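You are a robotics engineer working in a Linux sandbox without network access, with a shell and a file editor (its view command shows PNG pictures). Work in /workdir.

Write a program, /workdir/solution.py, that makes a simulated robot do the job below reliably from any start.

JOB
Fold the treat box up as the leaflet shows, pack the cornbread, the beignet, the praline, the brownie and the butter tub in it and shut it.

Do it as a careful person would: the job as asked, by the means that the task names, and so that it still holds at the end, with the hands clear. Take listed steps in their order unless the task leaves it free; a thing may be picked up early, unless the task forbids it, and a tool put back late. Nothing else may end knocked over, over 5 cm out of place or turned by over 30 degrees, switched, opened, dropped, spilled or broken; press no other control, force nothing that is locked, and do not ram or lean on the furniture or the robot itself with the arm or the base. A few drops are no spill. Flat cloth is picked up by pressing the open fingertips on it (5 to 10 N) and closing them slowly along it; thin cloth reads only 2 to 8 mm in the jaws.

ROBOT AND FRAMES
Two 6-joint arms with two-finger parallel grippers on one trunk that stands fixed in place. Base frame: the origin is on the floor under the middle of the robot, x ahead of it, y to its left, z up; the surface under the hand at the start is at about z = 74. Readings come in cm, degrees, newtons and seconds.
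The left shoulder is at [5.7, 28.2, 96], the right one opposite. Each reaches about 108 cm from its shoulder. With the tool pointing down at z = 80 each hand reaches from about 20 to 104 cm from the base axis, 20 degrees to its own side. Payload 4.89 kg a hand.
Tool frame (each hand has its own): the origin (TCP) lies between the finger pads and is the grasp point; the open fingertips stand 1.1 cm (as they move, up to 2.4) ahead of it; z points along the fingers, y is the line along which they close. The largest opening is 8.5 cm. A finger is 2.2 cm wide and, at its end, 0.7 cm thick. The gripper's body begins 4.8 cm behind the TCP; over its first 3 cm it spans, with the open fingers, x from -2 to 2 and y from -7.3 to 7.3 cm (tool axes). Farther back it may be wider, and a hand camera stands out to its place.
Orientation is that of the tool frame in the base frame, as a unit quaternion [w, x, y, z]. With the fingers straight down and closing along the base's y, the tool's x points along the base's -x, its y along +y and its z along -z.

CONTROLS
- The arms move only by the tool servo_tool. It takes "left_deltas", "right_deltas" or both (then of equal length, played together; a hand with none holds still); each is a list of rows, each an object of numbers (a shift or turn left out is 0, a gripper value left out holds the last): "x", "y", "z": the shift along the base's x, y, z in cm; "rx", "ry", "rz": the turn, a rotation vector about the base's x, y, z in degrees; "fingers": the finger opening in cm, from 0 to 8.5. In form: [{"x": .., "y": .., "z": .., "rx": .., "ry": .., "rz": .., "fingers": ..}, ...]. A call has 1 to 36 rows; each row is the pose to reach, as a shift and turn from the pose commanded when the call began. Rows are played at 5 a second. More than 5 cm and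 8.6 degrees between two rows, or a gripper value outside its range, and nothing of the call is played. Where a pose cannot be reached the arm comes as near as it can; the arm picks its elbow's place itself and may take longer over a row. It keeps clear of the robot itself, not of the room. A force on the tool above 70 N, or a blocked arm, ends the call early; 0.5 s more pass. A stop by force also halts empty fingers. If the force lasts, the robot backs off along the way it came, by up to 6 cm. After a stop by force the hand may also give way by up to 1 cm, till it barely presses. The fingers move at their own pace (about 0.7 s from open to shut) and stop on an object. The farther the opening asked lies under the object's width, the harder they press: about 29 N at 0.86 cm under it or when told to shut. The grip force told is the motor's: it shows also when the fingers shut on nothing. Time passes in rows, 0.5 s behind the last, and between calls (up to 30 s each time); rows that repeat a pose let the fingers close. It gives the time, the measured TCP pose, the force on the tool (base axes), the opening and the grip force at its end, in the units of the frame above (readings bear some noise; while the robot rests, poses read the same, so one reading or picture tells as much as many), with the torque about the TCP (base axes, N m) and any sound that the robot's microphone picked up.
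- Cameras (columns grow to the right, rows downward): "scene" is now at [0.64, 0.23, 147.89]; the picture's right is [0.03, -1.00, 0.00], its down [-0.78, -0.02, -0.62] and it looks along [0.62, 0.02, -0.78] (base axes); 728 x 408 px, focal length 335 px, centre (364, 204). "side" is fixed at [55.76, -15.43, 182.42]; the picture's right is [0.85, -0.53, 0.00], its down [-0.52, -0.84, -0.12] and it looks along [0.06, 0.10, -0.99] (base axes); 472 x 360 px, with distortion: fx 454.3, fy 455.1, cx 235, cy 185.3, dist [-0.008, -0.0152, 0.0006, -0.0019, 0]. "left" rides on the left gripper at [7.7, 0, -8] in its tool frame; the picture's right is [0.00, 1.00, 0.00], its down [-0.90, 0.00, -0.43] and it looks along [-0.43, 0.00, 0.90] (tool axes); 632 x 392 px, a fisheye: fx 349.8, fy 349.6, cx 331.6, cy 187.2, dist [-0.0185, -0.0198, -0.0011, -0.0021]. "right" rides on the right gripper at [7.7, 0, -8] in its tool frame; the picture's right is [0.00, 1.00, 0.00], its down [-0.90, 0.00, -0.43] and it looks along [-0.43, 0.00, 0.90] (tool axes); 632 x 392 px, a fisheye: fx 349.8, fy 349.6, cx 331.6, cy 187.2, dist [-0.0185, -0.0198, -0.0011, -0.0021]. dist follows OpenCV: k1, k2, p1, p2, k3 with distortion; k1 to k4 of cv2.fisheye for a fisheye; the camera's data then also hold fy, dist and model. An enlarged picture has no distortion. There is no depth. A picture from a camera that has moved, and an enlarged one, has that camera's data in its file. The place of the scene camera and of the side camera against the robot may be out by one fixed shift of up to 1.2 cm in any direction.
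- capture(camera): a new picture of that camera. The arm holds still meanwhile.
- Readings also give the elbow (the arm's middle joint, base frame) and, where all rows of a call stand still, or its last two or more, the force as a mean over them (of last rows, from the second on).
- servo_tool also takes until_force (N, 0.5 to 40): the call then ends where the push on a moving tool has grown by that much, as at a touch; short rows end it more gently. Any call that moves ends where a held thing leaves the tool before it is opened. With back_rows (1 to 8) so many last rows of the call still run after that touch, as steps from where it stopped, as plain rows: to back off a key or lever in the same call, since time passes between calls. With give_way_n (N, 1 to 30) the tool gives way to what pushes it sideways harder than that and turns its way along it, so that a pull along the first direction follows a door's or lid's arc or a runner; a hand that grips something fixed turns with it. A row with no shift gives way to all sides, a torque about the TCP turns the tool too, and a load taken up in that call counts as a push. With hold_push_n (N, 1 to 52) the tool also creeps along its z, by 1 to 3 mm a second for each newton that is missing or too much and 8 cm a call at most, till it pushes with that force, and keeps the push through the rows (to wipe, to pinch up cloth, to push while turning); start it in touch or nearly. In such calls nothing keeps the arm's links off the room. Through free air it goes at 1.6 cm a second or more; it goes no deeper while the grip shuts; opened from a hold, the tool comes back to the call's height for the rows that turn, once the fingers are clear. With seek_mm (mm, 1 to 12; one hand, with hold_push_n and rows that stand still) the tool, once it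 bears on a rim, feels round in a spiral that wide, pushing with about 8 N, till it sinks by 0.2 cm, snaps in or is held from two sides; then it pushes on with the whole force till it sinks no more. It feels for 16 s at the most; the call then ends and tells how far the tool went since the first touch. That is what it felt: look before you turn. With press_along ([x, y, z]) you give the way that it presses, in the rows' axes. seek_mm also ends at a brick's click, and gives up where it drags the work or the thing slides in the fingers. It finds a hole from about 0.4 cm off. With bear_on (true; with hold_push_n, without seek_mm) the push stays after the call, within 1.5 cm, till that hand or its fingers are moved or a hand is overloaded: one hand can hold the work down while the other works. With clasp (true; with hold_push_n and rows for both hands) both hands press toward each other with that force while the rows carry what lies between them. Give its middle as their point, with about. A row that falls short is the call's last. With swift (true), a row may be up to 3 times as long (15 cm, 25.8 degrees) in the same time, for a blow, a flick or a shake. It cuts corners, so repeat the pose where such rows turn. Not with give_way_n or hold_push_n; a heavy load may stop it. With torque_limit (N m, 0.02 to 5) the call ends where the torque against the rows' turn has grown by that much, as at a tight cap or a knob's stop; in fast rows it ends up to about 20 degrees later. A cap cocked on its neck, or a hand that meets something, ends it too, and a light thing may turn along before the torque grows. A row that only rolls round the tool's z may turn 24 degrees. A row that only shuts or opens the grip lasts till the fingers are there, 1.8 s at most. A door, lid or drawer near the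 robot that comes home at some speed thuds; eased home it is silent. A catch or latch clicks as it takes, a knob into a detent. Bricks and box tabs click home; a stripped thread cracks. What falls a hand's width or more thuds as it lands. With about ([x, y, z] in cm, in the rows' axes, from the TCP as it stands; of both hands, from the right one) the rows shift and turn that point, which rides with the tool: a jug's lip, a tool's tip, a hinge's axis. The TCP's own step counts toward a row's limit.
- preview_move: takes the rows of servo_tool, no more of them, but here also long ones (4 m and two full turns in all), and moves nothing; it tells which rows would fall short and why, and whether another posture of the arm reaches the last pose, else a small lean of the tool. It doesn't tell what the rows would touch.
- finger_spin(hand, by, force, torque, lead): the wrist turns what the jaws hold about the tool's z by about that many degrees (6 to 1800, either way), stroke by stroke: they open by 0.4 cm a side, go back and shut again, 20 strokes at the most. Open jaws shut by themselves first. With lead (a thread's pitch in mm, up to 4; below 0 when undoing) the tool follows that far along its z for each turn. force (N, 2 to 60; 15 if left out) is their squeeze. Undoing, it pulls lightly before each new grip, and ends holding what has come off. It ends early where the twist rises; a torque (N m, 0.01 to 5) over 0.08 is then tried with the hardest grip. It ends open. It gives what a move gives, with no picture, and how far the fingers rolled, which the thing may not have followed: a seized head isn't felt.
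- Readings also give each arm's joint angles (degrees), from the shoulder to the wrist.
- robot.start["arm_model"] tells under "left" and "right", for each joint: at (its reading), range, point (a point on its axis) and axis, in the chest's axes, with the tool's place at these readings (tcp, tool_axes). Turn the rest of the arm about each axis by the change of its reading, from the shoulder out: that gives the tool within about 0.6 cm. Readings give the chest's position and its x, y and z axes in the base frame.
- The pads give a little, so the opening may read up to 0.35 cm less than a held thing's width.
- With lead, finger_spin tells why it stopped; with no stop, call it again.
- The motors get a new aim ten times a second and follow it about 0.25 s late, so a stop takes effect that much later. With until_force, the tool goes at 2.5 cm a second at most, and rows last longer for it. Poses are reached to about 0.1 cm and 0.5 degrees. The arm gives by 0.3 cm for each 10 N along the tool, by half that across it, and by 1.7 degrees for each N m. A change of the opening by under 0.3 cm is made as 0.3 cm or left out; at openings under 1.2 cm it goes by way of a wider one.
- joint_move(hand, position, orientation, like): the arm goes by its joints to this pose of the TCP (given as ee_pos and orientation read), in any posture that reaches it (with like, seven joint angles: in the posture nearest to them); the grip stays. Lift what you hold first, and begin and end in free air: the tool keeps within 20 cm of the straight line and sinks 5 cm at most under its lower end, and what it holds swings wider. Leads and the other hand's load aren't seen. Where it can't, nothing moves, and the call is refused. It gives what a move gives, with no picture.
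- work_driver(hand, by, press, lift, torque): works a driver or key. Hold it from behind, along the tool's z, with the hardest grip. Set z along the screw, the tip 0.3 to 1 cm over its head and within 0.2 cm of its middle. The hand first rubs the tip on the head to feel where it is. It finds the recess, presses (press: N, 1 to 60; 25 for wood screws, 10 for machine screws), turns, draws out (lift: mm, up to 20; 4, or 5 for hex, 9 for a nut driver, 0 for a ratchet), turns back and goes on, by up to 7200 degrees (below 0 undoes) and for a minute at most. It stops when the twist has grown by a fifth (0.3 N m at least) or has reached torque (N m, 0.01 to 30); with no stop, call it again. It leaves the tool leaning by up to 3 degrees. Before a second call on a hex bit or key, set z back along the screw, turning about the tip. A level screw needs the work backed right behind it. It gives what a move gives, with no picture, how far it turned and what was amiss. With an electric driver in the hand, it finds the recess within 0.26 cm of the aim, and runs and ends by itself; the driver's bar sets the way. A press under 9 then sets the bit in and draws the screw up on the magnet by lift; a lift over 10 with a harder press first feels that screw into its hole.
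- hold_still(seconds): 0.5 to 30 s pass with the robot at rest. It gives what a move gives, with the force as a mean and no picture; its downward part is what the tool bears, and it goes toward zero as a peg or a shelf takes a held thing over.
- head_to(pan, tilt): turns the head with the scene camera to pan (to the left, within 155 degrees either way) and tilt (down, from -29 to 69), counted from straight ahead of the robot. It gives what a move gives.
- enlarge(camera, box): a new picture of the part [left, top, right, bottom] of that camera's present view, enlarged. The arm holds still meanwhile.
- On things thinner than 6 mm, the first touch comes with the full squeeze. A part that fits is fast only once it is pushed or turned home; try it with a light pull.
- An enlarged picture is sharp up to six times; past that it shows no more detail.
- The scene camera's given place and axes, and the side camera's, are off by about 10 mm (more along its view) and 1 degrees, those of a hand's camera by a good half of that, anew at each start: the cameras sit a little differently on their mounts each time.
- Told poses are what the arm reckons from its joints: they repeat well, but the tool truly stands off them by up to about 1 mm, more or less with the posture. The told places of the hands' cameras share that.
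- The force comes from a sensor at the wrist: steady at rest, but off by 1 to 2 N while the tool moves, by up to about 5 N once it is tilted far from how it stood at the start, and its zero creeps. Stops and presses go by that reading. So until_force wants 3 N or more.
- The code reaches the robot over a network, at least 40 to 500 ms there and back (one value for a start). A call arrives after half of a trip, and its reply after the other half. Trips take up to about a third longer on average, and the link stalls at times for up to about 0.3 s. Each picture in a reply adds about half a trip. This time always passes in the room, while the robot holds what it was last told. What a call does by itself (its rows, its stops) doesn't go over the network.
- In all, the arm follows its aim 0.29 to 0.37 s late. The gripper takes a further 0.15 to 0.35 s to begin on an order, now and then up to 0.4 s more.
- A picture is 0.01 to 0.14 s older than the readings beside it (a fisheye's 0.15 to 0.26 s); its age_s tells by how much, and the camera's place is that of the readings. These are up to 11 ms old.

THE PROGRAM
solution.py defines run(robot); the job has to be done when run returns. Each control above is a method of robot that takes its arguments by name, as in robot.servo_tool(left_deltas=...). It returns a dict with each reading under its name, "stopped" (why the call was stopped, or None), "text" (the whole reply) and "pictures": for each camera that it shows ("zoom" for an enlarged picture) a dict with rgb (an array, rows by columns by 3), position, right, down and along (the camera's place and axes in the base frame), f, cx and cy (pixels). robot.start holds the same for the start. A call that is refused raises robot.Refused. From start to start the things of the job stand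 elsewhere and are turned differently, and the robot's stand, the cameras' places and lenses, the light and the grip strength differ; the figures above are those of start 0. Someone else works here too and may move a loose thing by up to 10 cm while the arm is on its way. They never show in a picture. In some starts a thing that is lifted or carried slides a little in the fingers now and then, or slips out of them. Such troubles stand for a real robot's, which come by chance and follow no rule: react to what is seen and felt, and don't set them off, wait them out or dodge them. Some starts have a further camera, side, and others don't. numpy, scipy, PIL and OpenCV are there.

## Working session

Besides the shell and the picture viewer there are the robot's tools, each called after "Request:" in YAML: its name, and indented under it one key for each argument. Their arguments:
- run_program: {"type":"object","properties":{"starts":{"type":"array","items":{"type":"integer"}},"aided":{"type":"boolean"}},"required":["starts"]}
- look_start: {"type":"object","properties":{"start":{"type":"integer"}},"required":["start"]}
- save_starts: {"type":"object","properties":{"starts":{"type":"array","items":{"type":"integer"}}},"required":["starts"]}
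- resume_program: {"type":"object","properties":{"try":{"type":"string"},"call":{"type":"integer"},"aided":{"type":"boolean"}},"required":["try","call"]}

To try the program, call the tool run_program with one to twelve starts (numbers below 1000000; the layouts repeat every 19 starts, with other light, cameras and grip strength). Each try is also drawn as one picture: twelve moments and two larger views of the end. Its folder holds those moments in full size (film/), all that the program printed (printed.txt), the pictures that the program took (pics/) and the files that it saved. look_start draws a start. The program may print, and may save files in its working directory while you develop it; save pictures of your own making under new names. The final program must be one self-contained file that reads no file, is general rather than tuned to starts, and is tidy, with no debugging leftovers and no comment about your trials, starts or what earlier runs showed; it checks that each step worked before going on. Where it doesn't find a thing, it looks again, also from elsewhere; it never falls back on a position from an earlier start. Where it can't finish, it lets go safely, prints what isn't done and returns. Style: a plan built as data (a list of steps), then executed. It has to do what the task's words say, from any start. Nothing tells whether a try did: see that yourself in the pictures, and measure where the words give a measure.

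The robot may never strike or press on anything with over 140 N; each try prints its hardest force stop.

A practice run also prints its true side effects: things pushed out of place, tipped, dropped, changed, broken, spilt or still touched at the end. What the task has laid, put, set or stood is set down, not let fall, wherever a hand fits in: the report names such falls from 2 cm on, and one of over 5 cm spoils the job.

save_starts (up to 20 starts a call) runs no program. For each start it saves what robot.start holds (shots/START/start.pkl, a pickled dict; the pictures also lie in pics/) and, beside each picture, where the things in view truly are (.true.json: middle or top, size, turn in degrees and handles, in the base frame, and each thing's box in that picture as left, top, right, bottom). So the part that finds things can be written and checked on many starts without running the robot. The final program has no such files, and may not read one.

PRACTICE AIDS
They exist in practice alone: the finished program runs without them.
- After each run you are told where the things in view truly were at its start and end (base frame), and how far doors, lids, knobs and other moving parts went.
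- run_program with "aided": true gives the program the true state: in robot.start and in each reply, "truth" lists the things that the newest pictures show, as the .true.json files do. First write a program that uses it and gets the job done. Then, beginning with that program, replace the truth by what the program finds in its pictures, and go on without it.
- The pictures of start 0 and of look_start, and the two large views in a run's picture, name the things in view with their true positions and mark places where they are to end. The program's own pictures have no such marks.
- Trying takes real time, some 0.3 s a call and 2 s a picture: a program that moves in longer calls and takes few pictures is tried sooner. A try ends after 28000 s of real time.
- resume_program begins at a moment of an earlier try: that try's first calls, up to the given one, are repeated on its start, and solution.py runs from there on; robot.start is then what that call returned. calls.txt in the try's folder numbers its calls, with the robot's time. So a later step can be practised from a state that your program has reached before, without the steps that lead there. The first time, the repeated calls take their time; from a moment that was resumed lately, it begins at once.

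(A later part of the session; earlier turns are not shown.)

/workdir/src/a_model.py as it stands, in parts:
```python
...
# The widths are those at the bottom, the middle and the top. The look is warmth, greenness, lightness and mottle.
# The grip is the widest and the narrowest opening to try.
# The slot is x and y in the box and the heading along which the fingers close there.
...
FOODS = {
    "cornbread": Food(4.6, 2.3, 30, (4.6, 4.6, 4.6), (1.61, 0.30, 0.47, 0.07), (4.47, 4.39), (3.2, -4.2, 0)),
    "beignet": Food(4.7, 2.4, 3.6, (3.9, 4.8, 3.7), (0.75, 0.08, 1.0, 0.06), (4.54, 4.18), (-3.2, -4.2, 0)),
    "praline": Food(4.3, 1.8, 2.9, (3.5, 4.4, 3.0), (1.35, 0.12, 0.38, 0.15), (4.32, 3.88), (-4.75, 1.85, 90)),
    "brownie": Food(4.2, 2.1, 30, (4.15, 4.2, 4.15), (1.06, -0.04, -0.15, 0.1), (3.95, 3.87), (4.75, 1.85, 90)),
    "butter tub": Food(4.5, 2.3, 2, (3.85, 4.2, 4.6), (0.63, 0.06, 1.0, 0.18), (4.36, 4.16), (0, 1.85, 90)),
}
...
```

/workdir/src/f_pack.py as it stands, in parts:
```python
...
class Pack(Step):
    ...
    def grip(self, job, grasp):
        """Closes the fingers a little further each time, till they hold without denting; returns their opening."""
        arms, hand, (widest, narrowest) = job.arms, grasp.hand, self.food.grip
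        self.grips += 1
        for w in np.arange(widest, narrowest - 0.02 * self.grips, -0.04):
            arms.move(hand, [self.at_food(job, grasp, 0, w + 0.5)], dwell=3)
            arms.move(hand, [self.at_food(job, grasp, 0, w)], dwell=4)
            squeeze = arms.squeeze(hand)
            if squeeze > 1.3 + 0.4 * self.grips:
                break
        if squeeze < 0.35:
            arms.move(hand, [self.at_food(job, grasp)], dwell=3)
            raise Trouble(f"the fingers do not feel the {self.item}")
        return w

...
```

Request:
run_program:
  starts: [78,39,60,42,43,44]
  aided: true

```text
start 78: the program ran to its end; ended at 1174 s after 563 calls; force stops 0; side effects: none; picture: runs/081_start78/film.png
truly, at the start (base frame, cm): treat box middle [31.5, -30.3, 74.1], turned -177.0 degrees; cornbread middle [26.6, 13.5, 75.9], turned -84.0 degrees; treat box inside top [31.5, -30.4, 74.2], turned -177.0 degrees; beignet middle [27.1, -2.5, 76.0], turned -85.0 degrees; praline middle [34.9, 9.7, 75.7], turned -68.0 degrees; brownie middle [26.8, 5.5, 75.8], turned -94.0 degrees; butter tub middle [35.2, 1.7, 75.9], turned -88.0 degrees; box leaflet middle [51.9, 10.5, 87.3], turned -90.0 degrees; teal cutting board middle [30.8, 5.6, 74.4], turned -88.0 degrees; treat box left back ear middle [43.4, -39.7, 74.1], turned to 0.0 degrees (shut 90.0, open 0.0); treat box left side middle [42.8, -29.6, 74.1], turned to -0.0 degrees (shut 90.0, open 0.0); treat box left lid wing middle [43.1, -49.9, 74.1], turned to 0.0 degrees (shut 90.0, open 0.0); treat box inner wall middle [30.5, -14.3, 74.1], turned to -0.0 degrees (shut 90.0, open 0.0); treat box back wall middle [32.1, -40.4, 74.1], turned to -0.0 degrees (shut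 90.0, open 0.0); treat box left front ear middle [42.1, -19.5, 74.1], turned to -0.0 degrees (shut 90.0, open 0.0); treat box lid middle [32.7, -50.2, 74.1], turned to 0.0 degrees (shut 90.0, open 0.0)
truly, at the end (base frame, cm): treat box middle [31.5, -23.3, 74.1], turned -150.0 degrees; cornbread middle [36.6, -25.4, 75.3], turned -150.0 degrees; treat box inside top [31.6, -23.4, 74.2], turned -150.0 degrees; beignet middle [30.8, -28.7, 75.4], turned -150.0 degrees; praline middle [26.5, -24.0, 75.1], turned -60.0 degrees; brownie middle [34.6, -19.4, 75.2], turned -149.0 degrees; butter tub middle [30.9, -21.8, 75.3], turned -107.0 degrees; treat box wall top middle [27.9, -17.0, 79.5], turned to 87.8 degrees (shut 90.0, open 0.0); treat box lid middle [31.8, -23.8, 79.5], turned to 92.3 degrees (shut 90.0, open 0.0); treat box back wall middle [35.3, -29.8, 76.8], turned to 87.8 degrees (shut 90.0, open 0.0); treat box left back ear middle [40.1, -26.7, 76.7], turned to 89.5 degrees (shut 90.0, open 0.0); treat box lid flap middle [28.2, -17.6, 77.2], turned to 87.6 degrees (shut 90.0, open 0.0); treat box inner wall middle [28.0, -17.3, 76.9], turned to 91.4 degrees (shut 90.0, open 0.0); treat box front wall middle [27.8, -16.8, 76.8], turned to 89.5 degrees (shut 90.0, open 0.0); treat box right back ear middle [30.2, -32.4, 76.8], turned to 89.5 degrees (shut 90.0, open 0.0); treat box right front ear middle [23.0, -19.9, 76.8], turned to 89.6 degrees (shut 90.0, open 0.0)
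truly, parts that move: treat box left back ear turns from 90 (shut) to 0 (open) degrees: 0 at the start, -64.5 to 150.5 on the way, 89.5 at the end; treat box left side turns from 90 (shut) to 0 (open) degrees: -0 at the start, -0 to 159.1 on the way, 90.5 at the end; treat box left lid wing turns from 90 (shut) to 0 (open) degrees: 0 at the start, 0 to 169.3 on the way, 99.2 at the end; treat box inner wall turns from 90 (shut) to 0 (open) degrees: -0 at the start, -0 to 106.5 on the way, 91.4 at the end; treat box back wall turns from 90 (shut) to 0 (open) degrees: -0 at the start, -0.6 to 90.4 on the way, 87.8 at the end; treat box left front ear turns from 90 (shut) to 0 (open) degrees: -0 at the start, -64.6 to 149.4 on the way, 89.6 at the end; treat box lid turns from 90 (shut) to 0 (open) degrees: 0 at the start, -0.1 to 92.3 on the way, 92.3 at the end; treat box lid flap turns from 90 (shut) to 0 (open) degrees: 0 at the start, 0 to 107.1 on the way, 87.6 at the end
ff goal [-1.47 -0.26]-4.8
   saw [-0.15 -0.09]-0.2 m0.98/740
   stance 0.7 right cam80 lean6@0 hold [-0.  3.] cam90 lean25@90
   saw [-0.19 -0.11]-0.2 m0.99/756 ns93 nbe88/90
5 fold in the far back ear #138 t316
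   saw [-0.17 -0.05]+0.4 m1.00/766 fs92/92 fbe88/89
6 fold in the near front ear #157 t360
   saw [-0.14 -0.13]-0.6 m1.00/873 ns92 nfe96/92
7 fold in the far front ear #175 t406
   stance -1.6 left cam80 lean0@-180 hold [ -0. -11.] cam-120 lean12@-120
   goal [ 17.   -41.27] 0
   saw [-0.12 -0.06]+0.2 m1.00/743
   stance 0.4 left cam80 lean6@-180 hold [ -0. -11.] cam-90 lean12@-90
   saw [-0.12 -0.1 ]-0.3 m0.97/592 fs92/92 ffe70/88
8 fold up the front wall #207 t480
   saw [-0.12 -0.2 ]-0.2 m0.97/780 fw42/42 wt9/9 iw12/12 ffe70/88
9 roll the inner wall over the ears #232 t529
   saw [-0.2  -0.11]+0.1 m0.94/714 fw89/90 wt90/81 iw90/98 ffe70/90
10 press the tabs home #257 t579
   ! 261 ['heard: click, click']
   saw [-0.2  -0.11]+0.1 m0.96/632 ffe70/90
11 slide the tray up to the cutting b #266 t594
   goal [ 12.5  -33.42] 30
   saw [-0.11 -0.03]-0.0 m0.94/731
12 fold up the far wing #277 t638
   stance 0.7 left cam180 lean13@-180 hold [ -2. -23.] cam-120 lean25@-120
   saw [-0.18 -0.01]+0.2 m1.00/691 fw102/100
13 fold up the near wing #302 t690
   saw [-0.18  0.06]+0.3 m0.99/668 nw100/99
14 fold up the flap #328 t744
   saw [-0.17  0.02]+0.2 m1.00/667 flap60/61
15 lift the lid off the table #352 t794
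   saw [-0.1   0.02]+0.3 m0.99/716 bw4/6 lid15/12
16 fold up the back wall #367 t825
   saw [-0.08 -0.01]+0.2 m1.00/535 bw41 lid27/24 ffe70/90
17 pack the cornbread #382 t861
   hover [0.14 0.  ]+0.0 right score0.9 turn0 lean0 open6.4
   grip 4.47 reads 4.53 1.2N
   put True [-0.03 -0.02  1.3 ]
18 pack the beignet #406 t906
   hover [ 0.13 -0.03]+4.1 left score1.0 turn180 lean0 open6.5
   grip 4.50 reads 4.55 2.8N
   put True [-0.31 -0.18  1.4 ]
19 pack the praline #440 t957
   hover [-0.33  0.11]-4.2 left score0.9 turn0 lean0 open6.1
   grip 4.12 reads 4.21 2.8N
   put True [-0.01  0.17  1.1 ]
20 pack the brownie #481 t1025
   hover [-0.13 -0.04]+0.1 right score1.0 turn90 lean0 open6.0
   grip 3.87 reads 3.89 1.4N
   put True [-0.18  0.29  1.2 ]
21 pack the butter tub #511 t1082
   hover [ 0.14 -0.01]+33.5 left score0.9 turn195 lean0 open6.3
   grip 4.32 reads 4.44 2.4N
   put True [ 0.11 -0.    1.3 ]
22 shut the lid #536 t1125
   confirm m0.74/693 [ 0.08 -0.33]+0.2
   saw [-0.13  0.03]+0.2 m1.00/641 bw88/88 lid91/92 flap88/88 fw92 nw92
ALL DONE t1172

start 39: the program ran to its end; ended at 1254 s after 558 calls; force stops 0; side effects: none; picture: runs/081_start39/film.png
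truly, at the start (base frame, cm): treat box middle [37.8, -20.0, 74.1], turned -152.0 degrees; cornbread middle [26.6, 19.6, 75.9], turned -82.0 degrees; treat box inside top [37.9, -20.1, 74.2], turned -152.0 degrees; beignet middle [27.7, 3.7, 76.0], turned -83.0 degrees; praline middle [35.0, 16.2, 75.7], turned -66.0 degrees; brownie middle [27.1, 11.6, 75.8], turned -92.0 degrees; butter tub middle [35.6, 8.2, 75.9], turned -86.0 degrees; box leaflet middle [52.8, 21.6, 87.3], turned -88.0 degrees; treat box left back ear middle [52.5, -23.6, 74.1], turned to 0.0 degrees (shut 90.0, open 0.0); treat box left side middle [47.8, -14.7, 74.1], turned to -0.0 degrees (shut 90.0, open 0.0); treat box left lid wing middle [56.5, -33.1, 74.1], turned to 0.0 degrees (shut 90.0, open 0.0); treat box back wall middle [42.6, -29.0, 74.1], turned to 0.0 degrees (shut 90.0, open 0.0); teal cutting board middle [31.1, 11.9, 74.4], turned -86.0 degrees; treat box lid middle [47.2, -37.6, 74.1], turned to 0.0 degrees (shut 90.0, open 0.0); treat box left front ear middle [43.1, -5.7, 74.1], turned to -0.0 degrees (shut 90.0, open 0.0); treat box front wall middle [33.1, -11.0, 74.1], turned to -0.0 degrees (shut 90.0, open 0.0)
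truly, at the end (base frame, cm): treat box middle [37.0, -13.8, 74.1], turned -170.0 degrees; cornbread middle [41.0, -17.6, 75.3], turned -81.0 degrees; treat box inside top [37.0, -13.9, 74.2], turned -170.0 degrees; beignet middle [34.6, -18.7, 75.4], turned -80.0 degrees; praline middle [31.9, -12.8, 75.1], turned -80.0 degrees; brownie middle [41.5, -11.2, 75.2], turned -80.0 degrees; butter tub middle [36.7, -12.2, 75.3], turned -101.0 degrees; treat box wall top middle [35.8, -6.7, 79.5], turned to 88.1 degrees (shut 90.0, open 0.0); treat box lid middle [37.1, -14.4, 79.5], turned to 92.5 degrees (shut 90.0, open 0.0); treat box lid flap middle [35.9, -7.3, 77.1], turned to 87.3 degrees (shut 90.0, open 0.0); treat box inner wall middle [35.8, -7.0, 76.9], turned to 91.1 degrees (shut 90.0, open 0.0); treat box front wall middle [35.8, -6.4, 76.8], turned to 89.5 degrees (shut 90.0, open 0.0); treat box left front ear middle [41.4, -5.7, 76.8], turned to 89.6 degrees (shut 90.0, open 0.0); treat box left lid wing middle [44.9, -12.7, 77.4], turned to 98.6 degrees (shut 90.0, open 0.0); treat box left side middle [45.5, -12.4, 76.8], turned to 89.3 degrees (shut 90.0, open 0.0); treat box right front ear middle [30.3, -7.6, 76.7], turned to 89.6 degrees (shut 90.0, open 0.0)
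truly, parts that move: treat box left back ear turns from 90 (shut) to 0 (open) degrees: 0 at the start, -55.4 to 153.2 on the way, 89.5 at the end; treat box left side turns from 90 (shut) to 0 (open) degrees: -0 at the start, -0 to 156.6 on the way, 89.3 at the end; treat box left lid wing turns from 90 (shut) to 0 (open) degrees: 0 at the start, 0 to 168.4 on the way, 98.6 at the end; treat box back wall turns from 90 (shut) to 0 (open) degrees: 0 at the start, -1 to 90.5 on the way, 87.8 at the end; treat box lid turns from 90 (shut) to 0 (open) degrees: 0 at the start, -0.2 to 92.5 on the way, 92.5 at the end; treat box left front ear turns from 90 (shut) to 0 (open) degrees: -0 at the start, -55.4 to 154.9 on the way, 89.6 at the end; treat box front wall turns from 90 (shut) to 0 (open) degrees: -0 at the start, -0.2 to 90.5 on the way, 89.5 at the end; treat box lid flap turns from 90 (shut) to 0 (open) degrees: -0 at the start, -0 to 108 on the way, 87.3 at the end

   saw [0.06 0.07]-0.1 m0.98/814
2 fold up the far side #53 t132
   saw [0.17 0.03]-0.2 m0.99/813 fs91/91 ffe-26/-27 fbe-28/-27
3 fold up the near side #83 t194
   saw [0.11 0.07]+0.3 m1.00/844 ns92/92 nfe-30 nbe-20/-31
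4 fold in the near back ear #109 t254
   stance 1.0 right cam80 lean6@-0 hold [0. 3.] cam60 lean25@60
   saw [0.15 0.07]+0.4 m1.00/851 ns91/92 nbe88/90
5 fold in the far back ear #127 t302
   saw [0.14 0.05]+0.4 m0.99/779 fs91/92 fbe88/90
6 fold in the near front ear #145 t348
   saw [0.08 0.08]-0.0 m0.99/916 ns91 nfe88/90
7 fold in the far front ear #164 t405
   saw [ 0.08 -0.01]-0.5 m0.99/797 fs89/89 ffe88/90
8 fold up the front wall #182 t453
   saw [0.13 0.01]-0.4 m0.98/832 fw41 wt9/13 iw12/11
9 roll the inner wall over the ears #208 t506
   saw [0.08 0.03]-0.2 m1.00/841 fw89/90 wt90/81 iw90/98
10 press the tabs home #232 t557
   ! 237 ['heard: click, click']
   saw [0.09 0.02]-0.2 m1.00/797
11 slide the tray up to the cutting b #242 t576
   goal [ 17.   -35.93] 10
   saw [0.1  0.04]-0.1 m1.00/792
12 fold up the far wing #253 t622
   stance 0.8 left cam-180 lean13@-180 hold [ -2. -23.] cam-120 lean25@-120
   saw [ 0.12 -0.  ]+0.3 m1.00/747 fw100
13 fold up the near wing #279 t676
   stance 0.8 left cam180 lean13@0 hold [  2. -23.] cam-0 lean25@-0
   saw [0.13 0.06]+0.0 m1.00/795 nw92
14 fold up the flap #307 t744
   saw [0.15 0.06]+0.1 m1.00/804 flap62
15 lift the lid off the table #332 t797
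   saw [0.07 0.06]-0.1 m1.00/824 bw6 lid13/13 nw92/100
16 fold up the back wall #347 t829
   confirm m0.74/715 [0.07 0.06]-0.1
   saw [0.14 0.05]+0.0 m1.00/658 bw43 lid24/24 nw92/100
17 pack the cornbread #363 t871
   hover [-0.09  0.1 ]+0.2 left score1.1 turn90 lean0 open6.4
   grip 4.43 reads 4.51 2.6N
   put True [-0.03 -0.09  1.3 ]
18 pack the beignet #391 t922
   hover [-0.21  0.14]-3.7 left score1.0 turn90 lean0 open6.5
   grip 4.30 reads 4.37 2.7N
   put True [-0.06 -0.27  1.4 ]
19 pack the praline #436 t1000
   hover [-0.08  0.23]-5.7 right score1.1 turn0 lean0 open6.1
   grip 4.16 reads 4.20 1.9N
   put True [-0.24 -0.02  1.1 ]
20 pack the brownie #481 t1097
   hover [-0.07  0.04]+0.0 left score1.1 turn0 lean0 open6.0
   grip 3.87 reads 3.76 2.6N
   put True [0.03 0.08 1.2 ]
21 pack the butter tub #510 t1152
   hover [-0.05  0.09]+5.2 left score1.0 turn15 lean0 open6.3
   grip 4.36 reads 4.49 2.4N
   put True [-0.12 -0.07  1.3 ]
22 shut the lid #531 t1193
   saw [0.01 0.08]-0.2 m1.00/899 bw87 lid91/92 flap78/87 fw92/99 nw85
ALL DONE t1251

start 60: the program ran to its end; ended at 1267 s after 613 calls; force stops 0; side effects: none; picture: runs/081_start60/film.png
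truly, at the start (base frame, cm): treat box middle [39.3, -21.7, 74.1], turned 175.0 degrees; cornbread middle [27.9, 25.5, 75.9], turned -90.0 degrees; treat box inside top [39.3, -21.8, 74.2], turned 175.0 degrees; beignet middle [26.6, 9.5, 76.0], turned -91.0 degrees; praline middle [35.7, 20.9, 75.7], turned -74.0 degrees; brownie middle [27.3, 17.5, 75.8], turned -100.0 degrees; butter tub middle [35.1, 12.9, 75.9], turned -94.0 degrees; box leaflet middle [51.9, 20.5, 87.3], turned -90.0 degrees; treat box left front ear middle [51.5, -12.7, 74.1], turned to -0.0 degrees (shut 90.0, open 0.0); treat box left side middle [50.6, -22.8, 74.1], turned to -0.0 degrees (shut 90.0, open 0.0); treat box inner wall middle [40.9, -5.8, 74.1], turned to -0.0 degrees (shut 90.0, open 0.0); treat box wall top middle [40.6, -8.7, 74.1], turned to -0.0 degrees (shut 90.0, open 0.0); treat box front wall middle [40.3, -11.6, 74.1], turned to -0.0 degrees (shut 90.0, open 0.0); teal cutting board middle [31.3, 17.2, 74.4], turned -94.0 degrees; treat box left back ear middle [49.6, -32.9, 74.1], turned to 0.0 degrees (shut 90.0, open 0.0); door lever middle [67.2, 66.1, 102.1], turned to -0.0 degrees (shut 0.0, open 40.0)
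truly, at the end (base frame, cm): treat box middle [33.3, -12.2, 74.1], turned -160.0 degrees; cornbread middle [37.5, -15.3, 75.3], turned -162.0 degrees; treat box inside top [33.3, -12.3, 74.2], turned -160.0 degrees; beignet middle [31.4, -17.5, 75.4], turned -70.0 degrees; praline middle [28.3, -12.0, 75.1], turned -70.0 degrees; brownie middle [37.3, -8.8, 75.2], turned -160.0 degrees; butter tub middle [32.8, -10.6, 75.3], turned -116.0 degrees; treat box wall top middle [30.9, -5.4, 79.5], turned to 87.5 degrees (shut 90.0, open 0.0); treat box lid middle [33.5, -12.8, 79.5], turned to 92.5 degrees (shut 90.0, open 0.0); treat box lid flap middle [31.1, -6.0, 77.1], turned to 87.4 degrees (shut 90.0, open 0.0); treat box inner wall middle [31.0, -5.7, 76.9], turned to 91.7 degrees (shut 90.0, open 0.0); treat box front wall middle [30.8, -5.2, 76.8], turned to 89.5 degrees (shut 90.0, open 0.0); treat box left front ear middle [36.2, -3.5, 76.8], turned to 89.6 degrees (shut 90.0, open 0.0); treat box right front ear middle [25.6, -7.3, 76.8], turned to 89.6 degrees (shut 90.0, open 0.0); treat box right back ear middle [30.4, -21.0, 76.8], turned to 89.5 degrees (shut 90.0, open 0.0); treat box left lid wing middle [40.8, -9.8, 77.4], turned to 99.0 degrees (shut 90.0, open 0.0)
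truly, parts that move: treat box left front ear turns from 90 (shut) to 0 (open) degrees: -0 at the start, -64.5 to 149.5 on the way, 89.6 at the end; treat box left side turns from 90 (shut) to 0 (open) degrees: -0 at the start, -0 to 159.1 on the way, 90.4 at the end; treat box inner wall turns from 90 (shut) to 0 (open) degrees: -0 at the start, -0 to 107.2 on the way, 91.7 at the end; treat box wall top turns from 90 (shut) to 0 (open) degrees: -0 at the start, -0 to 102.6 on the way, 87.5 at the end; treat box front wall turns from 90 (shut) to 0 (open) degrees: -0 at the start, -0.1 to 90.5 on the way, 89.5 at the end; treat box left back ear turns from 90 (shut) to 0 (open) degrees: 0 at the start, -64.4 to 150.3 on the way, 89.5 at the end; door lever turns from 0 (shut) to 40 (open) degrees: -0 at the start, -0 to -0 on the way, -0 at the end; treat box left lid wing turns from 90 (shut) to 0 (open) degrees: 0 at the start, 0 to 168.9 on the way, 99 at the end
80 lean25@0
   goal [ 21.5  -41.27] 0
   saw [-0.08 -0.07]-0.3 m1.00/804
   saw [-0.15 -0.05]-0.3 m1.00/760 ns92/91 nbe88/91
5 fold in the far back ear #139 t321
   saw [-0.2  -0.08]+0.2 m1.00/1081 fs91/92 fbe88/89
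6 fold in the near front ear #158 t365
   saw [-0.2  -0.02]+0.2 m1.00/1007 ns92/90 nfe88/91
7 fold in the far front ear #176 t409
   stance -2.3 left cam80 lean0@-180 hold [-4. -0.] cam180 lean12@180
   goal [ 17.   -41.27] 0
   saw [-0.18 -0.07]+0.1 m1.00/998
   saw [-0.15 -0.05]-0.4 m1.00/948 fs92/92 ffe88/88
8 fold up the front wall #208 t485
   saw [-0.13 -0.08]-0.3 m1.00/911 fw39/39 wt12/12 iw12/13
9 roll the inner wall over the ears #232 t529
   saw [-0.12 -0.12]-0.2 m1.00/834 fw89/90 wt90/80 iw90/99
10 press the tabs home #256 t578
   ! 260 ['heard: click, click']
   saw [-0.14 -0.11]-0.2 m1.00/846
11 slide the tray up to the cutting b #265 t593
   goal [ 14.   -32.73] 20
   saw [-0.15  0.01]-0.4 m1.00/787
12 fold up the far wing #276 t634
   stance 0.9 left cam-180 lean13@-180 hold [ -2. -23.] cam-120 lean25@-120
   saw [-0.18  0.03]-0.1 m1.00/819 fw101
13 fold up the near wing #303 t687
   stance 0.7 left cam180 lean13@0 hold [  2. -23.] cam90 lean38@-90
   saw [-0.22 -0.06]-0.3 m1.00/861 nw100/98
14 fold up the flap #332 t750
   saw [-0.17 -0.07]-0.1 m1.00/862 flap62
15 lift the lid off the table #358 t800
   saw [-0.11 -0.02]-0.2 m1.00/841 bw4 lid15/13
16 fold up the back wall #373 t831
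   saw [-0.29 -0.03]-0.1 m0.99/672 bw41 lid27/24
17 pack the cornbread #388 t867
   hover [ 0.03 -0.05]-0.5 right score1.1 turn0 lean0 open6.4
  the fingers do not feel the cornbread
   put False [ 4.51 41.85  1.9 ]
   hover [ 0.03 -0.06]-0.9 right score1.2 turn0 lean0 open6.4
   grip 4.35 reads 4.37 0.9N
   put True [ 0.03 -0.02  1.3 ]
18 pack the beignet #450 t977
   hover [-0.12 -0.02]-3.2 left score0.8 turn90 lean0 open6.5
   grip 4.30 reads 4.37 2.6N
   put True [-0.47  0.03  1.4 ]
19 pack the praline #495 t1049
   hover [-0.17 -0.09]+3.0 right score1.2 turn180 lean0 open6.1
   grip 4.12 reads 4.20 1.4N
   put True [0.13 0.17 1.1 ]
20 pack the brownie #536 t1120
   hover [ 0.11 -0.28]-0.5 right score1.2 turn270 lean0 open6.0
   grip 3.91 reads 3.84 1.7N
   put True [0.18 0.12 1.2 ]
21 pack the butter tub #561 t1167
   hover [-0.03  0.  ]+16.1 left score1.1 turn210 lean0 open6.3
   grip 4.32 reads 4.43 2.7N
   put True [0.03 0.09 1.3 ]
22 shut the lid #586 t1211
   saw [-0.18 -0.02]-0.6 m0.97/648 bw88 lid90/92 flap80/87 fw92/99 nw92
ALL DONE t1265

start 42: the program ran to its end; ended at 1144 s after 565 calls; force stops 0; side effects: none; picture: runs/081_start42/film.png
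truly, at the start (base frame, cm): treat box middle [46.2, -26.1, 74.1], turned 169.0 degrees; cornbread middle [31.0, 19.3, 75.9], turned -86.0 degrees; treat box inside top [46.1, -26.2, 74.2], turned 169.0 degrees; beignet middle [30.9, 3.3, 76.0], turned -87.0 degrees; praline middle [39.1, 15.2, 75.7], turned -70.0 degrees; brownie middle [30.9, 11.3, 75.8], turned -96.0 degrees; butter tub middle [39.1, 7.2, 75.9], turned -90.0 degrees; box leaflet middle [56.6, 14.4, 87.3], turned -89.0 degrees; treat box left front ear middle [59.2, -18.4, 74.1], turned to -0.0 degrees (shut 90.0, open 0.0); treat box left side middle [57.2, -28.4, 74.1], turned to -0.0 degrees (shut 90.0, open 0.0); treat box left back ear middle [55.2, -38.3, 74.1], turned to 0.0 degrees (shut 90.0, open 0.0); treat box front wall middle [48.2, -16.2, 74.1], turned to -0.0 degrees (shut 90.0, open 0.0); treat box wall top middle [48.7, -13.3, 74.1], turned to -0.0 degrees (shut 90.0, open 0.0); treat box inner wall middle [49.3, -10.4, 74.1], turned to -0.0 degrees (shut 90.0, open 0.0); door lever middle [72.2, 61.1, 102.1], turned to -0.0 degrees (shut 0.0, open 40.0); treat box back wall middle [44.1, -36.1, 74.1], turned to -0.0 degrees (shut 90.0, open 0.0)
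truly, at the end (base frame, cm): treat box middle [38.0, -18.2, 74.1], turned -159.0 degrees; cornbread middle [42.6, -21.2, 75.3], turned -163.0 degrees; treat box inside top [38.0, -18.3, 74.2], turned -159.0 degrees; beignet middle [36.6, -23.5, 75.4], turned -70.0 degrees; praline middle [33.0, -18.2, 75.1], turned -70.0 degrees; brownie middle [42.3, -14.8, 75.2], turned -160.0 degrees; butter tub middle [37.5, -16.6, 75.3], turned -110.0 degrees; treat box wall top middle [35.4, -11.4, 79.5], turned to 87.5 degrees (shut 90.0, open 0.0); treat box lid middle [38.2, -18.7, 79.5], turned to 92.5 degrees (shut 90.0, open 0.0); treat box lid flap middle [35.6, -12.0, 77.1], turned to 87.4 degrees (shut 90.0, open 0.0); treat box inner wall middle [35.5, -11.7, 76.9], turned to 91.7 degrees (shut 90.0, open 0.0); treat box front wall middle [35.3, -11.2, 76.8], turned to 89.5 degrees (shut 90.0, open 0.0); treat box left front ear middle [40.7, -9.5, 76.7], turned to 89.6 degrees (shut 90.0, open 0.0); treat box right back ear middle [35.2, -27.0, 76.7], turned to 89.6 degrees (shut 90.0, open 0.0); treat box left lid wing middle [45.5, -15.6, 77.4], turned to 97.7 degrees (shut 90.0, open 0.0); treat box right front ear middle [30.2, -13.4, 76.7], turned to 89.6 degrees (shut 90.0, open 0.0)
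truly, parts that move: treat box left front ear turns from 90 (shut) to 0 (open) degrees: -0 at the start, -59.6 to 151.9 on the way, 89.6 at the end; treat box left side turns from 90 (shut) to 0 (open) degrees: -0 at the start, -0 to 157.7 on the way, 91.2 at the end; treat box left back ear turns from 90 (shut) to 0 (open) degrees: 0 at the start, -59.5 to 154.9 on the way, 89.6 at the end; treat box front wall turns from 90 (shut) to 0 (open) degrees: -0 at the start, -0.5 to 90.5 on the way, 89.5 at the end; treat box wall top turns from 90 (shut) to 0 (open) degrees: -0 at the start, -0.3 to 103 on the way, 87.5 at the end; treat box inner wall turns from 90 (shut) to 0 (open) degrees: -0 at the start, -0 to 107 on the way, 91.7 at the end; door lever turns from 0 (shut) to 40 (open) degrees: -0 at the start, -0 to -0 on the way, -0 at the end; treat box back wall turns from 90 (shut) to 0 (open) degrees: -0 at the start, -0.1 to 90.5 on the way, 87.8 at the end
25 t40
   goal [ 17.   -42.19] 10
   saw [ 0.04 -0.08]+0.4 m1.00/855
   off goal [1.82 0.3 ]-7.6
   saw [ 0.06 -0.  ]+0.5 m1.00/904
2 fold up the far side #53 t106
   saw [ 0.01 -0.06]-0.1 m1.00/856 fs92/92 ffe-30/-30 fbe-30/-30
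3 fold up the near side #80 t156
   saw [-0.01 -0.07]+0.3 m1.00/801 ns92/92 nfe-32/-32 nbe-32/-32
4 fold in the near back ear #105 t208
   saw [-0.01 -0.02]+0.5 m1.00/726 ns91/92 nbe88/90
5 fold in the far back ear #123 t253
   saw [-0.03 -0.04]+0.6 m1.00/862 fs92/92 fbe88/91
6 fold in the near front ear #141 t295
   saw [-0.02 -0.06]-0.4 m1.00/812 ns91/92 nfe88/91
7 fold in the far front ear #160 t341
   saw [-0.02 -0.08]-0.3 m0.97/745 fs92/92 ffe88/90
8 fold up the front wall #178 t384
   saw [ 0.05 -0.09]-0.2 m0.96/862 fw41/40 wt9/11 iw12/12
9 roll the inner wall over the ears #204 t431
   saw [ 0.01 -0.12]-0.3 m0.98/834 fw88/90 wt90/81 iw90/99
10 press the tabs home #229 t479
   ! 233 ['heard: click, click']
   saw [-0.02 -0.11]-0.3 m0.98/826
11 slide the tray up to the cutting b #238 t494
   goal [ 14.   -32.72] 20
   saw [-0.  -0.1]-0.1 m1.00/783
12 fold up the far wing #249 t535
   stance 0.9 left cam-180 lean13@-180 hold [ -2. -23.] cam-120 lean25@-120
   pry 6.5 slipped
   saw [ 0.01 -0.1 ]-0.3 m0.99/750 fw100/98
13 fold up the near wing #289 t611
   saw [ 0.04 -0.09]+0.1 m1.00/863 nw97/99
14 fold up the flap #316 t673
   saw [ 0.04 -0.04]+0.2 m1.00/898 flap60
15 lift the lid off the table #341 t725
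   saw [-0.04 -0.05]-0.0 m1.00/835 bw5 lid14/12
16 fold up the back wall #356 t756
   confirm m0.64/715 [-0.04 -0.05]-0.0
   saw [ 0.12 -0.08]-0.2 m0.95/682 bw40 lid24
17 pack the cornbread #371 t794
   hover [0.13 0.18]-0.6 right score0.9 turn0 lean0 open6.4
   grip 4.43 reads 4.45 5.9N
   put True [0.19 0.28 1.3 ]
18 pack the beignet #400 t850
   hover [-0.04  0.1 ]-2.1 left score1.1 turn90 lean0 open6.5
   grip 4.30 reads 4.37 2.3N
   put True [-0.11 -0.18  1.4 ]
19 pack the praline #445 t922
   hover [0.09 0.1 ]+3.2 right score1.1 turn180 lean0 open6.1
   grip 4.16 reads 4.21 1.7N
   put True [-0.1   0.13  1.1 ]
20 pack the brownie #482 t988
   hover [0.29 0.13]-0.4 right score1.1 turn270 lean0 open6.0
   grip 3.87 reads 3.80 2.2N
   put True [0.3  0.01 1.2 ]
21 pack the butter tub #513 t1044
   hover [0.03 0.11]+9.4 left score1.0 turn30 lean0 open6.3
   grip 4.32 reads 4.45 3.0N
   put True [-0.04  0.13  1.3 ]
22 shut the lid #538 t1088
   saw [-0.04 -0.06]-0.3 m1.00/640 bw87 lid93/92 flap77/87 fw92/98 nw92
ALL DONE t1142

start 43: the program ran to its end; ended at 516 s after 206 calls; force stops 0; side effects: none; picture: runs/081_start43/film.png
truly, at the start (base frame, cm): treat box middle [68.9, -23.1, 74.1], turned 178.0 degrees; cornbread middle [57.0, 21.4, 75.9], turned -86.0 degrees; treat box inside top [68.9, -23.2, 74.2], turned 178.0 degrees; beignet middle [57.0, 5.4, 76.0], turned -87.0 degrees; praline middle [65.2, 17.4, 75.7], turned -70.0 degrees; brownie middle [57.0, 13.4, 75.8], turned -96.0 degrees; butter tub middle [65.2, 9.4, 75.9], turned -90.0 degrees; box leaflet middle [81.9, 20.5, 87.3], turned -90.0 degrees; treat box front wall middle [69.3, -12.9, 74.1], turned to -0.0 degrees (shut 90.0, open 0.0); treat box right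 front ear middle [58.0, -12.5, 74.1], turned to -0.0 degrees (shut 90.0, open 0.0); treat box right side middle [57.6, -22.6, 74.1], turned to -0.0 degrees (shut 90.0, open 0.0); treat box wall top middle [69.4, -10.0, 74.1], turned to -0.0 degrees (shut 90.0, open 0.0); treat box inner wall middle [69.5, -7.1, 74.1], turned to -0.0 degrees (shut 90.0, open 0.0); teal cutting board middle [61.0, 13.4, 74.4], turned -90.0 degrees; treat box back wall middle [68.5, -33.2, 74.1], turned to -0.0 degrees (shut 90.0, open 0.0); treat box right back ear middle [57.2, -32.7, 74.1], turned to 0.0 degrees (shut 90.0, open 0.0)
truly, at the end (base frame, cm): treat box middle [63.7, -23.8, 74.1], turned 163.0 degrees; cornbread middle [57.0, 21.4, 75.9], turned -86.0 degrees; treat box inside top [63.7, -24.0, 74.2], turned 163.0 degrees; beignet middle [57.0, 5.4, 76.0], turned -87.0 degrees; praline middle [65.2, 17.4, 75.7], turned -70.0 degrees; brownie middle [57.0, 13.4, 75.8], turned -96.0 degrees; butter tub middle [65.2, 9.4, 75.9], turned -90.0 degrees; treat box left back ear middle [67.0, -32.4, 76.7], turned to 89.5 degrees (shut 90.0, open 0.0); treat box right front ear middle [58.7, -15.0, 77.9], turned to 95.5 degrees (shut 90.0, open 0.0); treat box front wall middle [66.7, -14.1, 74.1], turned to 0.3 degrees (shut 90.0, open 0.0); treat box left front ear middle [76.3, -17.6, 76.8], turned to -32.3 degrees (shut 90.0, open 0.0); treat box wall top middle [67.6, -11.3, 74.1], turned to 0.2 degrees (shut 90.0, open 0.0); treat box back wall middle [60.7, -33.6, 74.1], turned to 0.1 degrees (shut 90.0, open 0.0); treat box left side middle [71.9, -26.4, 76.8], turned to 91.3 degrees (shut 90.0, open 0.0); treat box right back ear middle [54.5, -28.5, 77.9], turned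 to 90.4 degrees (shut 90.0, open 0.0); treat box inner wall middle [68.5, -8.6, 74.1], turned to -0.4 degrees (shut 90.0, open 0.0)
truly, parts that move: treat box front wall turns from 90 (shut) to 0 (open) degrees: -0 at the start, -0.1 to 0.3 on the way, 0.3 at the end; treat box right front ear turns from 90 (shut) to 0 (open) degrees: -0 at the start, -54.9 to 160.8 on the way, 95.5 at the end; treat box right side turns from 90 (shut) to 0 (open) degrees: -0 at the start, -0 to 156.4 on the way, 60.2 at the end; treat box wall top turns from 90 (shut) to 0 (open) degrees: -0 at the start, -0 to 1 on the way, 0.2 at the end; treat box inner wall turns from 90 (shut) to 0 (open) degrees: -0 at the start, -0.5 to -0 on the way, -0.4 at the end; treat box back wall turns from 90 (shut) to 0 (open) degrees: -0 at the start, -0.6 to 11.2 on the way, 0.1 at the end; treat box right back ear turns from 90 (shut) to 0 (open) degrees: 0 at the start, -54.8 to 154.9 on the way, 90.4 at the end; treat box left lid wing turns from 90 (shut) to 0 (open) degrees: 0 at the start, 0 to 1.3 on the way, 1.3 at the end
0 find the table, the cutting board  #0 t0
   survey [-0.05 -0.07]-0.2 m1.00 box [ 19.73 -44.  ] -2 board [ 0.51 -0.55]+0.3
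1 slide the blank to where both hand #25 t49
   goal [ 17.  -42.9] 0
   saw [-0.07 -0.08]-0.4 m1.00/648
2 fold up the far side #39 t84
   saw [-0.06 -0.05]-0.3 m1.00/757 fs93/93 ffe-32/-33 fbe-33/-33
3 fold up the near side #65 t143
   saw [-0.04 -0.1 ]+0.2 m0.97/874 ns91 nfe-27/-28 nbe-27
4 fold in the near back ear #93 t210
   saw [-0.09 -0.07]+0.2 m0.97/851 ns91 nbe88/91
5 fold in the far back ear #111 t262
   saw [-0.06 -0.09]-0.3 m0.96/821 fs91 fbe88/90
6 fold in the near front ear #129 t312
   saw [ 0.   -0.12]+0.3 m1.00/909 ns61 nfe81/81
   saw [-0.06 -0.12]-0.2 m1.00/782 ns61 nfe96/96
   saw [-0.   -0.09]-0.0 m1.00/732 ns61 nfe96/96
   saw [ 0.02 -0.13]-0.2 m1.00/765 ns60 nfe96/96
GAVE UP

start 44: the program ran to its end; ended at 1059 s after 552 calls; force stops 0; side effects: none; picture: runs/081_start44/film.png
truly, at the start (base frame, cm): treat box middle [37.9, -25.4, 74.1], turned -162.0 degrees; cornbread middle [32.2, 21.2, 75.9], turned -84.0 degrees; treat box inside top [37.9, -25.5, 74.2], turned -162.0 degrees; beignet middle [32.6, 5.2, 76.0], turned -85.0 degrees; praline middle [40.5, 17.4, 75.7], turned -68.0 degrees; brownie middle [32.4, 13.2, 75.8], turned -94.0 degrees; butter tub middle [40.7, 9.4, 75.9], turned -88.0 degrees; treat box left side middle [48.6, -21.9, 74.1], turned to -0.0 degrees (shut 90.0, open 0.0); door lever middle [72.2, 61.1, 102.1], turned to -0.0 degrees (shut 0.0, open 40.0); box leaflet middle [57.6, 15.7, 87.3], turned -91.0 degrees; treat box left back ear middle [51.8, -31.5, 74.1], turned to 0.0 degrees (shut 90.0, open 0.0); treat box left front ear middle [45.4, -12.2, 74.1], turned to -0.0 degrees (shut 90.0, open 0.0); treat box left lid wing middle [54.1, -41.5, 74.1], turned to 0.0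 degrees (shut 90.0, open 0.0); treat box back wall middle [41.1, -35.1, 74.1], turned to -0.0 degrees (shut 90.0, open 0.0); treat box front wall middle [34.7, -15.8, 74.1], turned to -0.0 degrees (shut 90.0, open 0.0); treat box wall top middle [33.8, -13.0, 74.1], turned to -0.0 degrees (shut 90.0, open 0.0)
truly, at the end (base frame, cm): treat box middle [39.9, -15.9, 74.1], turned -169.0 degrees; cornbread middle [43.7, -19.6, 75.3], turned -81.0 degrees; treat box inside top [39.9, -16.1, 74.2], turned -169.0 degrees; beignet middle [37.5, -20.8, 75.4], turned -79.0 degrees; praline middle [34.7, -15.0, 75.1], turned -79.0 degrees; brownie middle [43.9, -13.4, 75.2], turned -79.0 degrees; butter tub middle [39.6, -14.3, 75.3], turned -107.0 degrees; treat box wall top middle [38.5, -8.8, 79.5], turned to 87.9 degrees (shut 90.0, open 0.0); treat box lid middle [40.0, -16.5, 79.5], turned to 92.3 degrees (shut 90.0, open 0.0); treat box lid flap middle [38.6, -9.4, 77.2], turned to 87.5 degrees (shut 90.0, open 0.0); treat box inner wall middle [38.6, -9.1, 76.9], turned to 91.3 degrees (shut 90.0, open 0.0); treat box front wall middle [38.5, -8.6, 76.8], turned to 89.5 degrees (shut 90.0, open 0.0); treat box left front ear middle [44.1, -7.8, 76.8], turned to 89.6 degrees (shut 90.0, open 0.0); treat box left lid wing middle [47.7, -14.7, 77.4], turned to 97.1 degrees (shut 90.0, open 0.0); treat box left side middle [48.3, -14.3, 76.8], turned to 90.1 degrees (shut 90.0, open 0.0); treat box right front ear middle [33.0, -9.9, 76.8], turned to 89.6 degrees (shut 90.0, open 0.0)
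truly, parts that move: treat box left side turns from 90 (shut) to 0 (open) degrees: -0 at the start, -0 to 157.9 on the way, 90.1 at the end; door lever turns from 0 (shut) to 40 (open) degrees: -0 at the start, -0 to -0 on the way, -0 at the end; treat box left back ear turns from 90 (shut) to 0 (open) degrees: 0 at the start, -59.9 to 152.8 on the way, 89.5 at the end; treat box left front ear turns from 90 (shut) to 0 (open) degrees: -0 at the start, -60 to 154.8 on the way, 89.6 at the end; treat box left lid wing turns from 90 (shut) to 0 (open) degrees: 0 at the start, 0 to 166 on the way, 97.1 at the end; treat box back wall turns from 90 (shut) to 0 (open) degrees: -0 at the start, -0.6 to 90.4 on the way, 87.8 at the end; treat box front wall turns from 90 (shut) to 0 (open) degrees: -0 at the start, -0.4 to 90.5 on the way, 89.5 at the end; treat box wall top turns from 90 (shut) to 0 (open) degrees: -0 at the start, -0.2 to 102.7 on the way, 87.9 at the end
oard ?
1 slide the blank to where both hand #25 t37
   goal [ 17.   -42.19] 10
   saw [0.08 0.03]+0.0 m0.98/927
2 fold up the far side #39 t78
   saw [ 0.11 -0.02]-0.4 m1.00/689 fs91/92 ffe-28/-30 fbe-29/-30
3 fold up the near side #66 t127
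   saw [ 0.01 -0.03]+0.5 m0.99/780 ns92/91 nfe-26/-26 nbe-27/-26
4 fold in the near back ear #95 t181
   saw [0.09 0.02]-0.5 m1.00/774 ns92/91 nbe88/90
5 fold in the far back ear #113 t222
   saw [0.05 0.03]+0.4 m1.00/855 fs91/92 fbe88/90
6 fold in the near front ear #131 t265
   saw [0.1  0.03]+0.3 m1.00/813 ns91/91 nfe88/91
7 fold in the far front ear #149 t309
   saw [0.02 0.01]-0.5 m1.00/760 fs87/87 ffe88/90
8 fold up the front wall #167 t350
   saw [ 0.03 -0.1 ]-0.4 m1.00/889 fw40/40 wt11/12 iw12/11
9 roll the inner wall over the ears #191 t394
   saw [-0.09 -0.08]-0.2 m1.00/806 fw89/90 wt96/80 iw90/99
10 press the tabs home #216 t441
   ! 220 ['heard: click, click']
   saw [ 0.01 -0.07]-0.1 m1.00/642 wt96/88
11 slide the tray up to the cutting b #225 t455
   goal [ 15.5  -31.58] 10
   saw [-0.05 -0.04]+0.5 m1.00/794 wt97/88
12 fold up the far wing #236 t496
   stance 0.9 left cam180 lean13@-180 hold [ -2. -23.] cam-120 lean25@-120
   saw [-0.11 -0.08]+0.9 m1.00/776 wt97/88 fw99
13 fold up the near wing #265 t547
   pry 6.5 slipped
   saw [-0.02 -0.06]+0.3 m1.00/823 wt97/88 nw97
14 fold up the flap #299 t618
   saw [-0.03 -0.  ]+0.4 m1.00/627 wt96/88 flap61
15 lift the lid off the table #324 t665
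   saw [-0.1   0.03]+0.3 m0.99/624 wt96/88 bw5 lid13/13
16 fold up the back wall #339 t694
   saw [-0.08  0.07]+0.2 m1.00/644 wt96/88 bw40 lid27/24
17 pack the cornbread #354 t730
   hover [0.07 0.15]-0.1 left score1.2 turn90 lean0 open6.4
   grip 4.43 reads 4.51 2.2N
   put True [0.05 0.04 1.3 ]
18 pack the beignet #382 t774
   hover [-0.06  0.16]-0.7 left score0.8 turn90 lean0 open6.5
   grip 4.30 reads 4.40 1.5N
   put True [-0.03 -0.21  1.4 ]
19 pack the praline #427 t842
   hover [-0.07  0.01]+4.8 right score1.1 turn180 lean0 open6.1
   grip 4.12 reads 4.20 2.5N
   put True [-0.06  0.17  1.1 ]
20 pack the brownie #468 t910
   hover [-0.18  0.11]-0.4 left score1.1 turn180 lean0 open6.0
   grip 3.87 reads 3.92 1.0N
   put True [-0.22 -0.04  1.2 ]
21 pack the butter tub #504 t969
   hover [ 0.09 -0.03]-1.7 left score1.0 turn30 lean0 open6.3
   grip 4.36 reads 4.44 1.4N
   put True [ 0.04 -0.07  1.3 ]
22 shut the lid #525 t1005
   saw [-0.15  0.01]-0.1 m0.99/592 wt96/88 bw88 lid92/92 flap77/88 fw92/97 nw92
ALL DONE t1057
```

```bash
cd /workdir; python3 - <<'E'
p='src/f_pack.py'; s=open(p).read()
s=s.replace("np.arange(widest, narrowest - 0.02 * self.grips, -0.04)","np.arange(widest, narrowest - 0.12, -0.04)")
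s=s.replace("if squeeze > 1.3 + 0.4 * self.grips:","if squeeze > 0.4 * self.grips + (1.0 if w > narrowest else 0.2):")
open(p,'w').write(s)
p='src/a_model.py'; s=open(p).read()
s=s.replace("# The grip is the widest and the narrowest opening to try.","# The grip is the first opening to try, and the one below which a faint squeeze has to do.")
s=s.replace("(4.47, 4.39)","(4.47, 4.41)").replace("(4.54, 4.18)","(4.54, 4.24)").replace("(4.32, 3.88)","(4.32, 3.94)").replace("(3.95, 3.87)","(3.95, 3.89)").replace("(4.36, 4.16)","(4.36, 4.22)")
open(p,'w').write(s)
E
ls runs/081_start43/pics | tail -30; sed -n 128,150p runs/081_start43/calls.txt
```

```text
185_right.json
185_right.png
190_left.json
190_left.png
191_right.json
191_right.png
205_left.json
205_left.png
206_right.json
206_right.png
211_left.json
211_left.png
212_right.json
212_right.png
226_left.json
226_left.png
227_right.json
227_right.png
233_left.json
233_left.png
234_right.json
234_right.png
247_left.json
247_left.png
248_right.json
248_right.png
249_scene.json
249_scene.png
250_zoom.json
250_zoom.png
128 312.3 s capture
129 313.0 s capture
130 319.8 s servo_tool
131 323.5 s servo_tool
132 325.7 s servo_tool
133 327.6 s servo_tool
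134 328.1 s capture
135 328.9 s capture
136 331.8 s servo_tool
137 338.4 s servo_tool
138 345.4 s hold_still
139 350.5 s servo_tool
140 352.4 s servo_tool
141 354.7 s servo_tool
142 356.3 s servo_tool
143 358.6 s servo_tool
144 361.8 s servo_tool
145 363.4 s hold_still
146 363.9 s capture
147 364.6 s capture
148 370.7 s servo_tool
149 374.4 s servo_tool
150 376.5 s servo_tool
```

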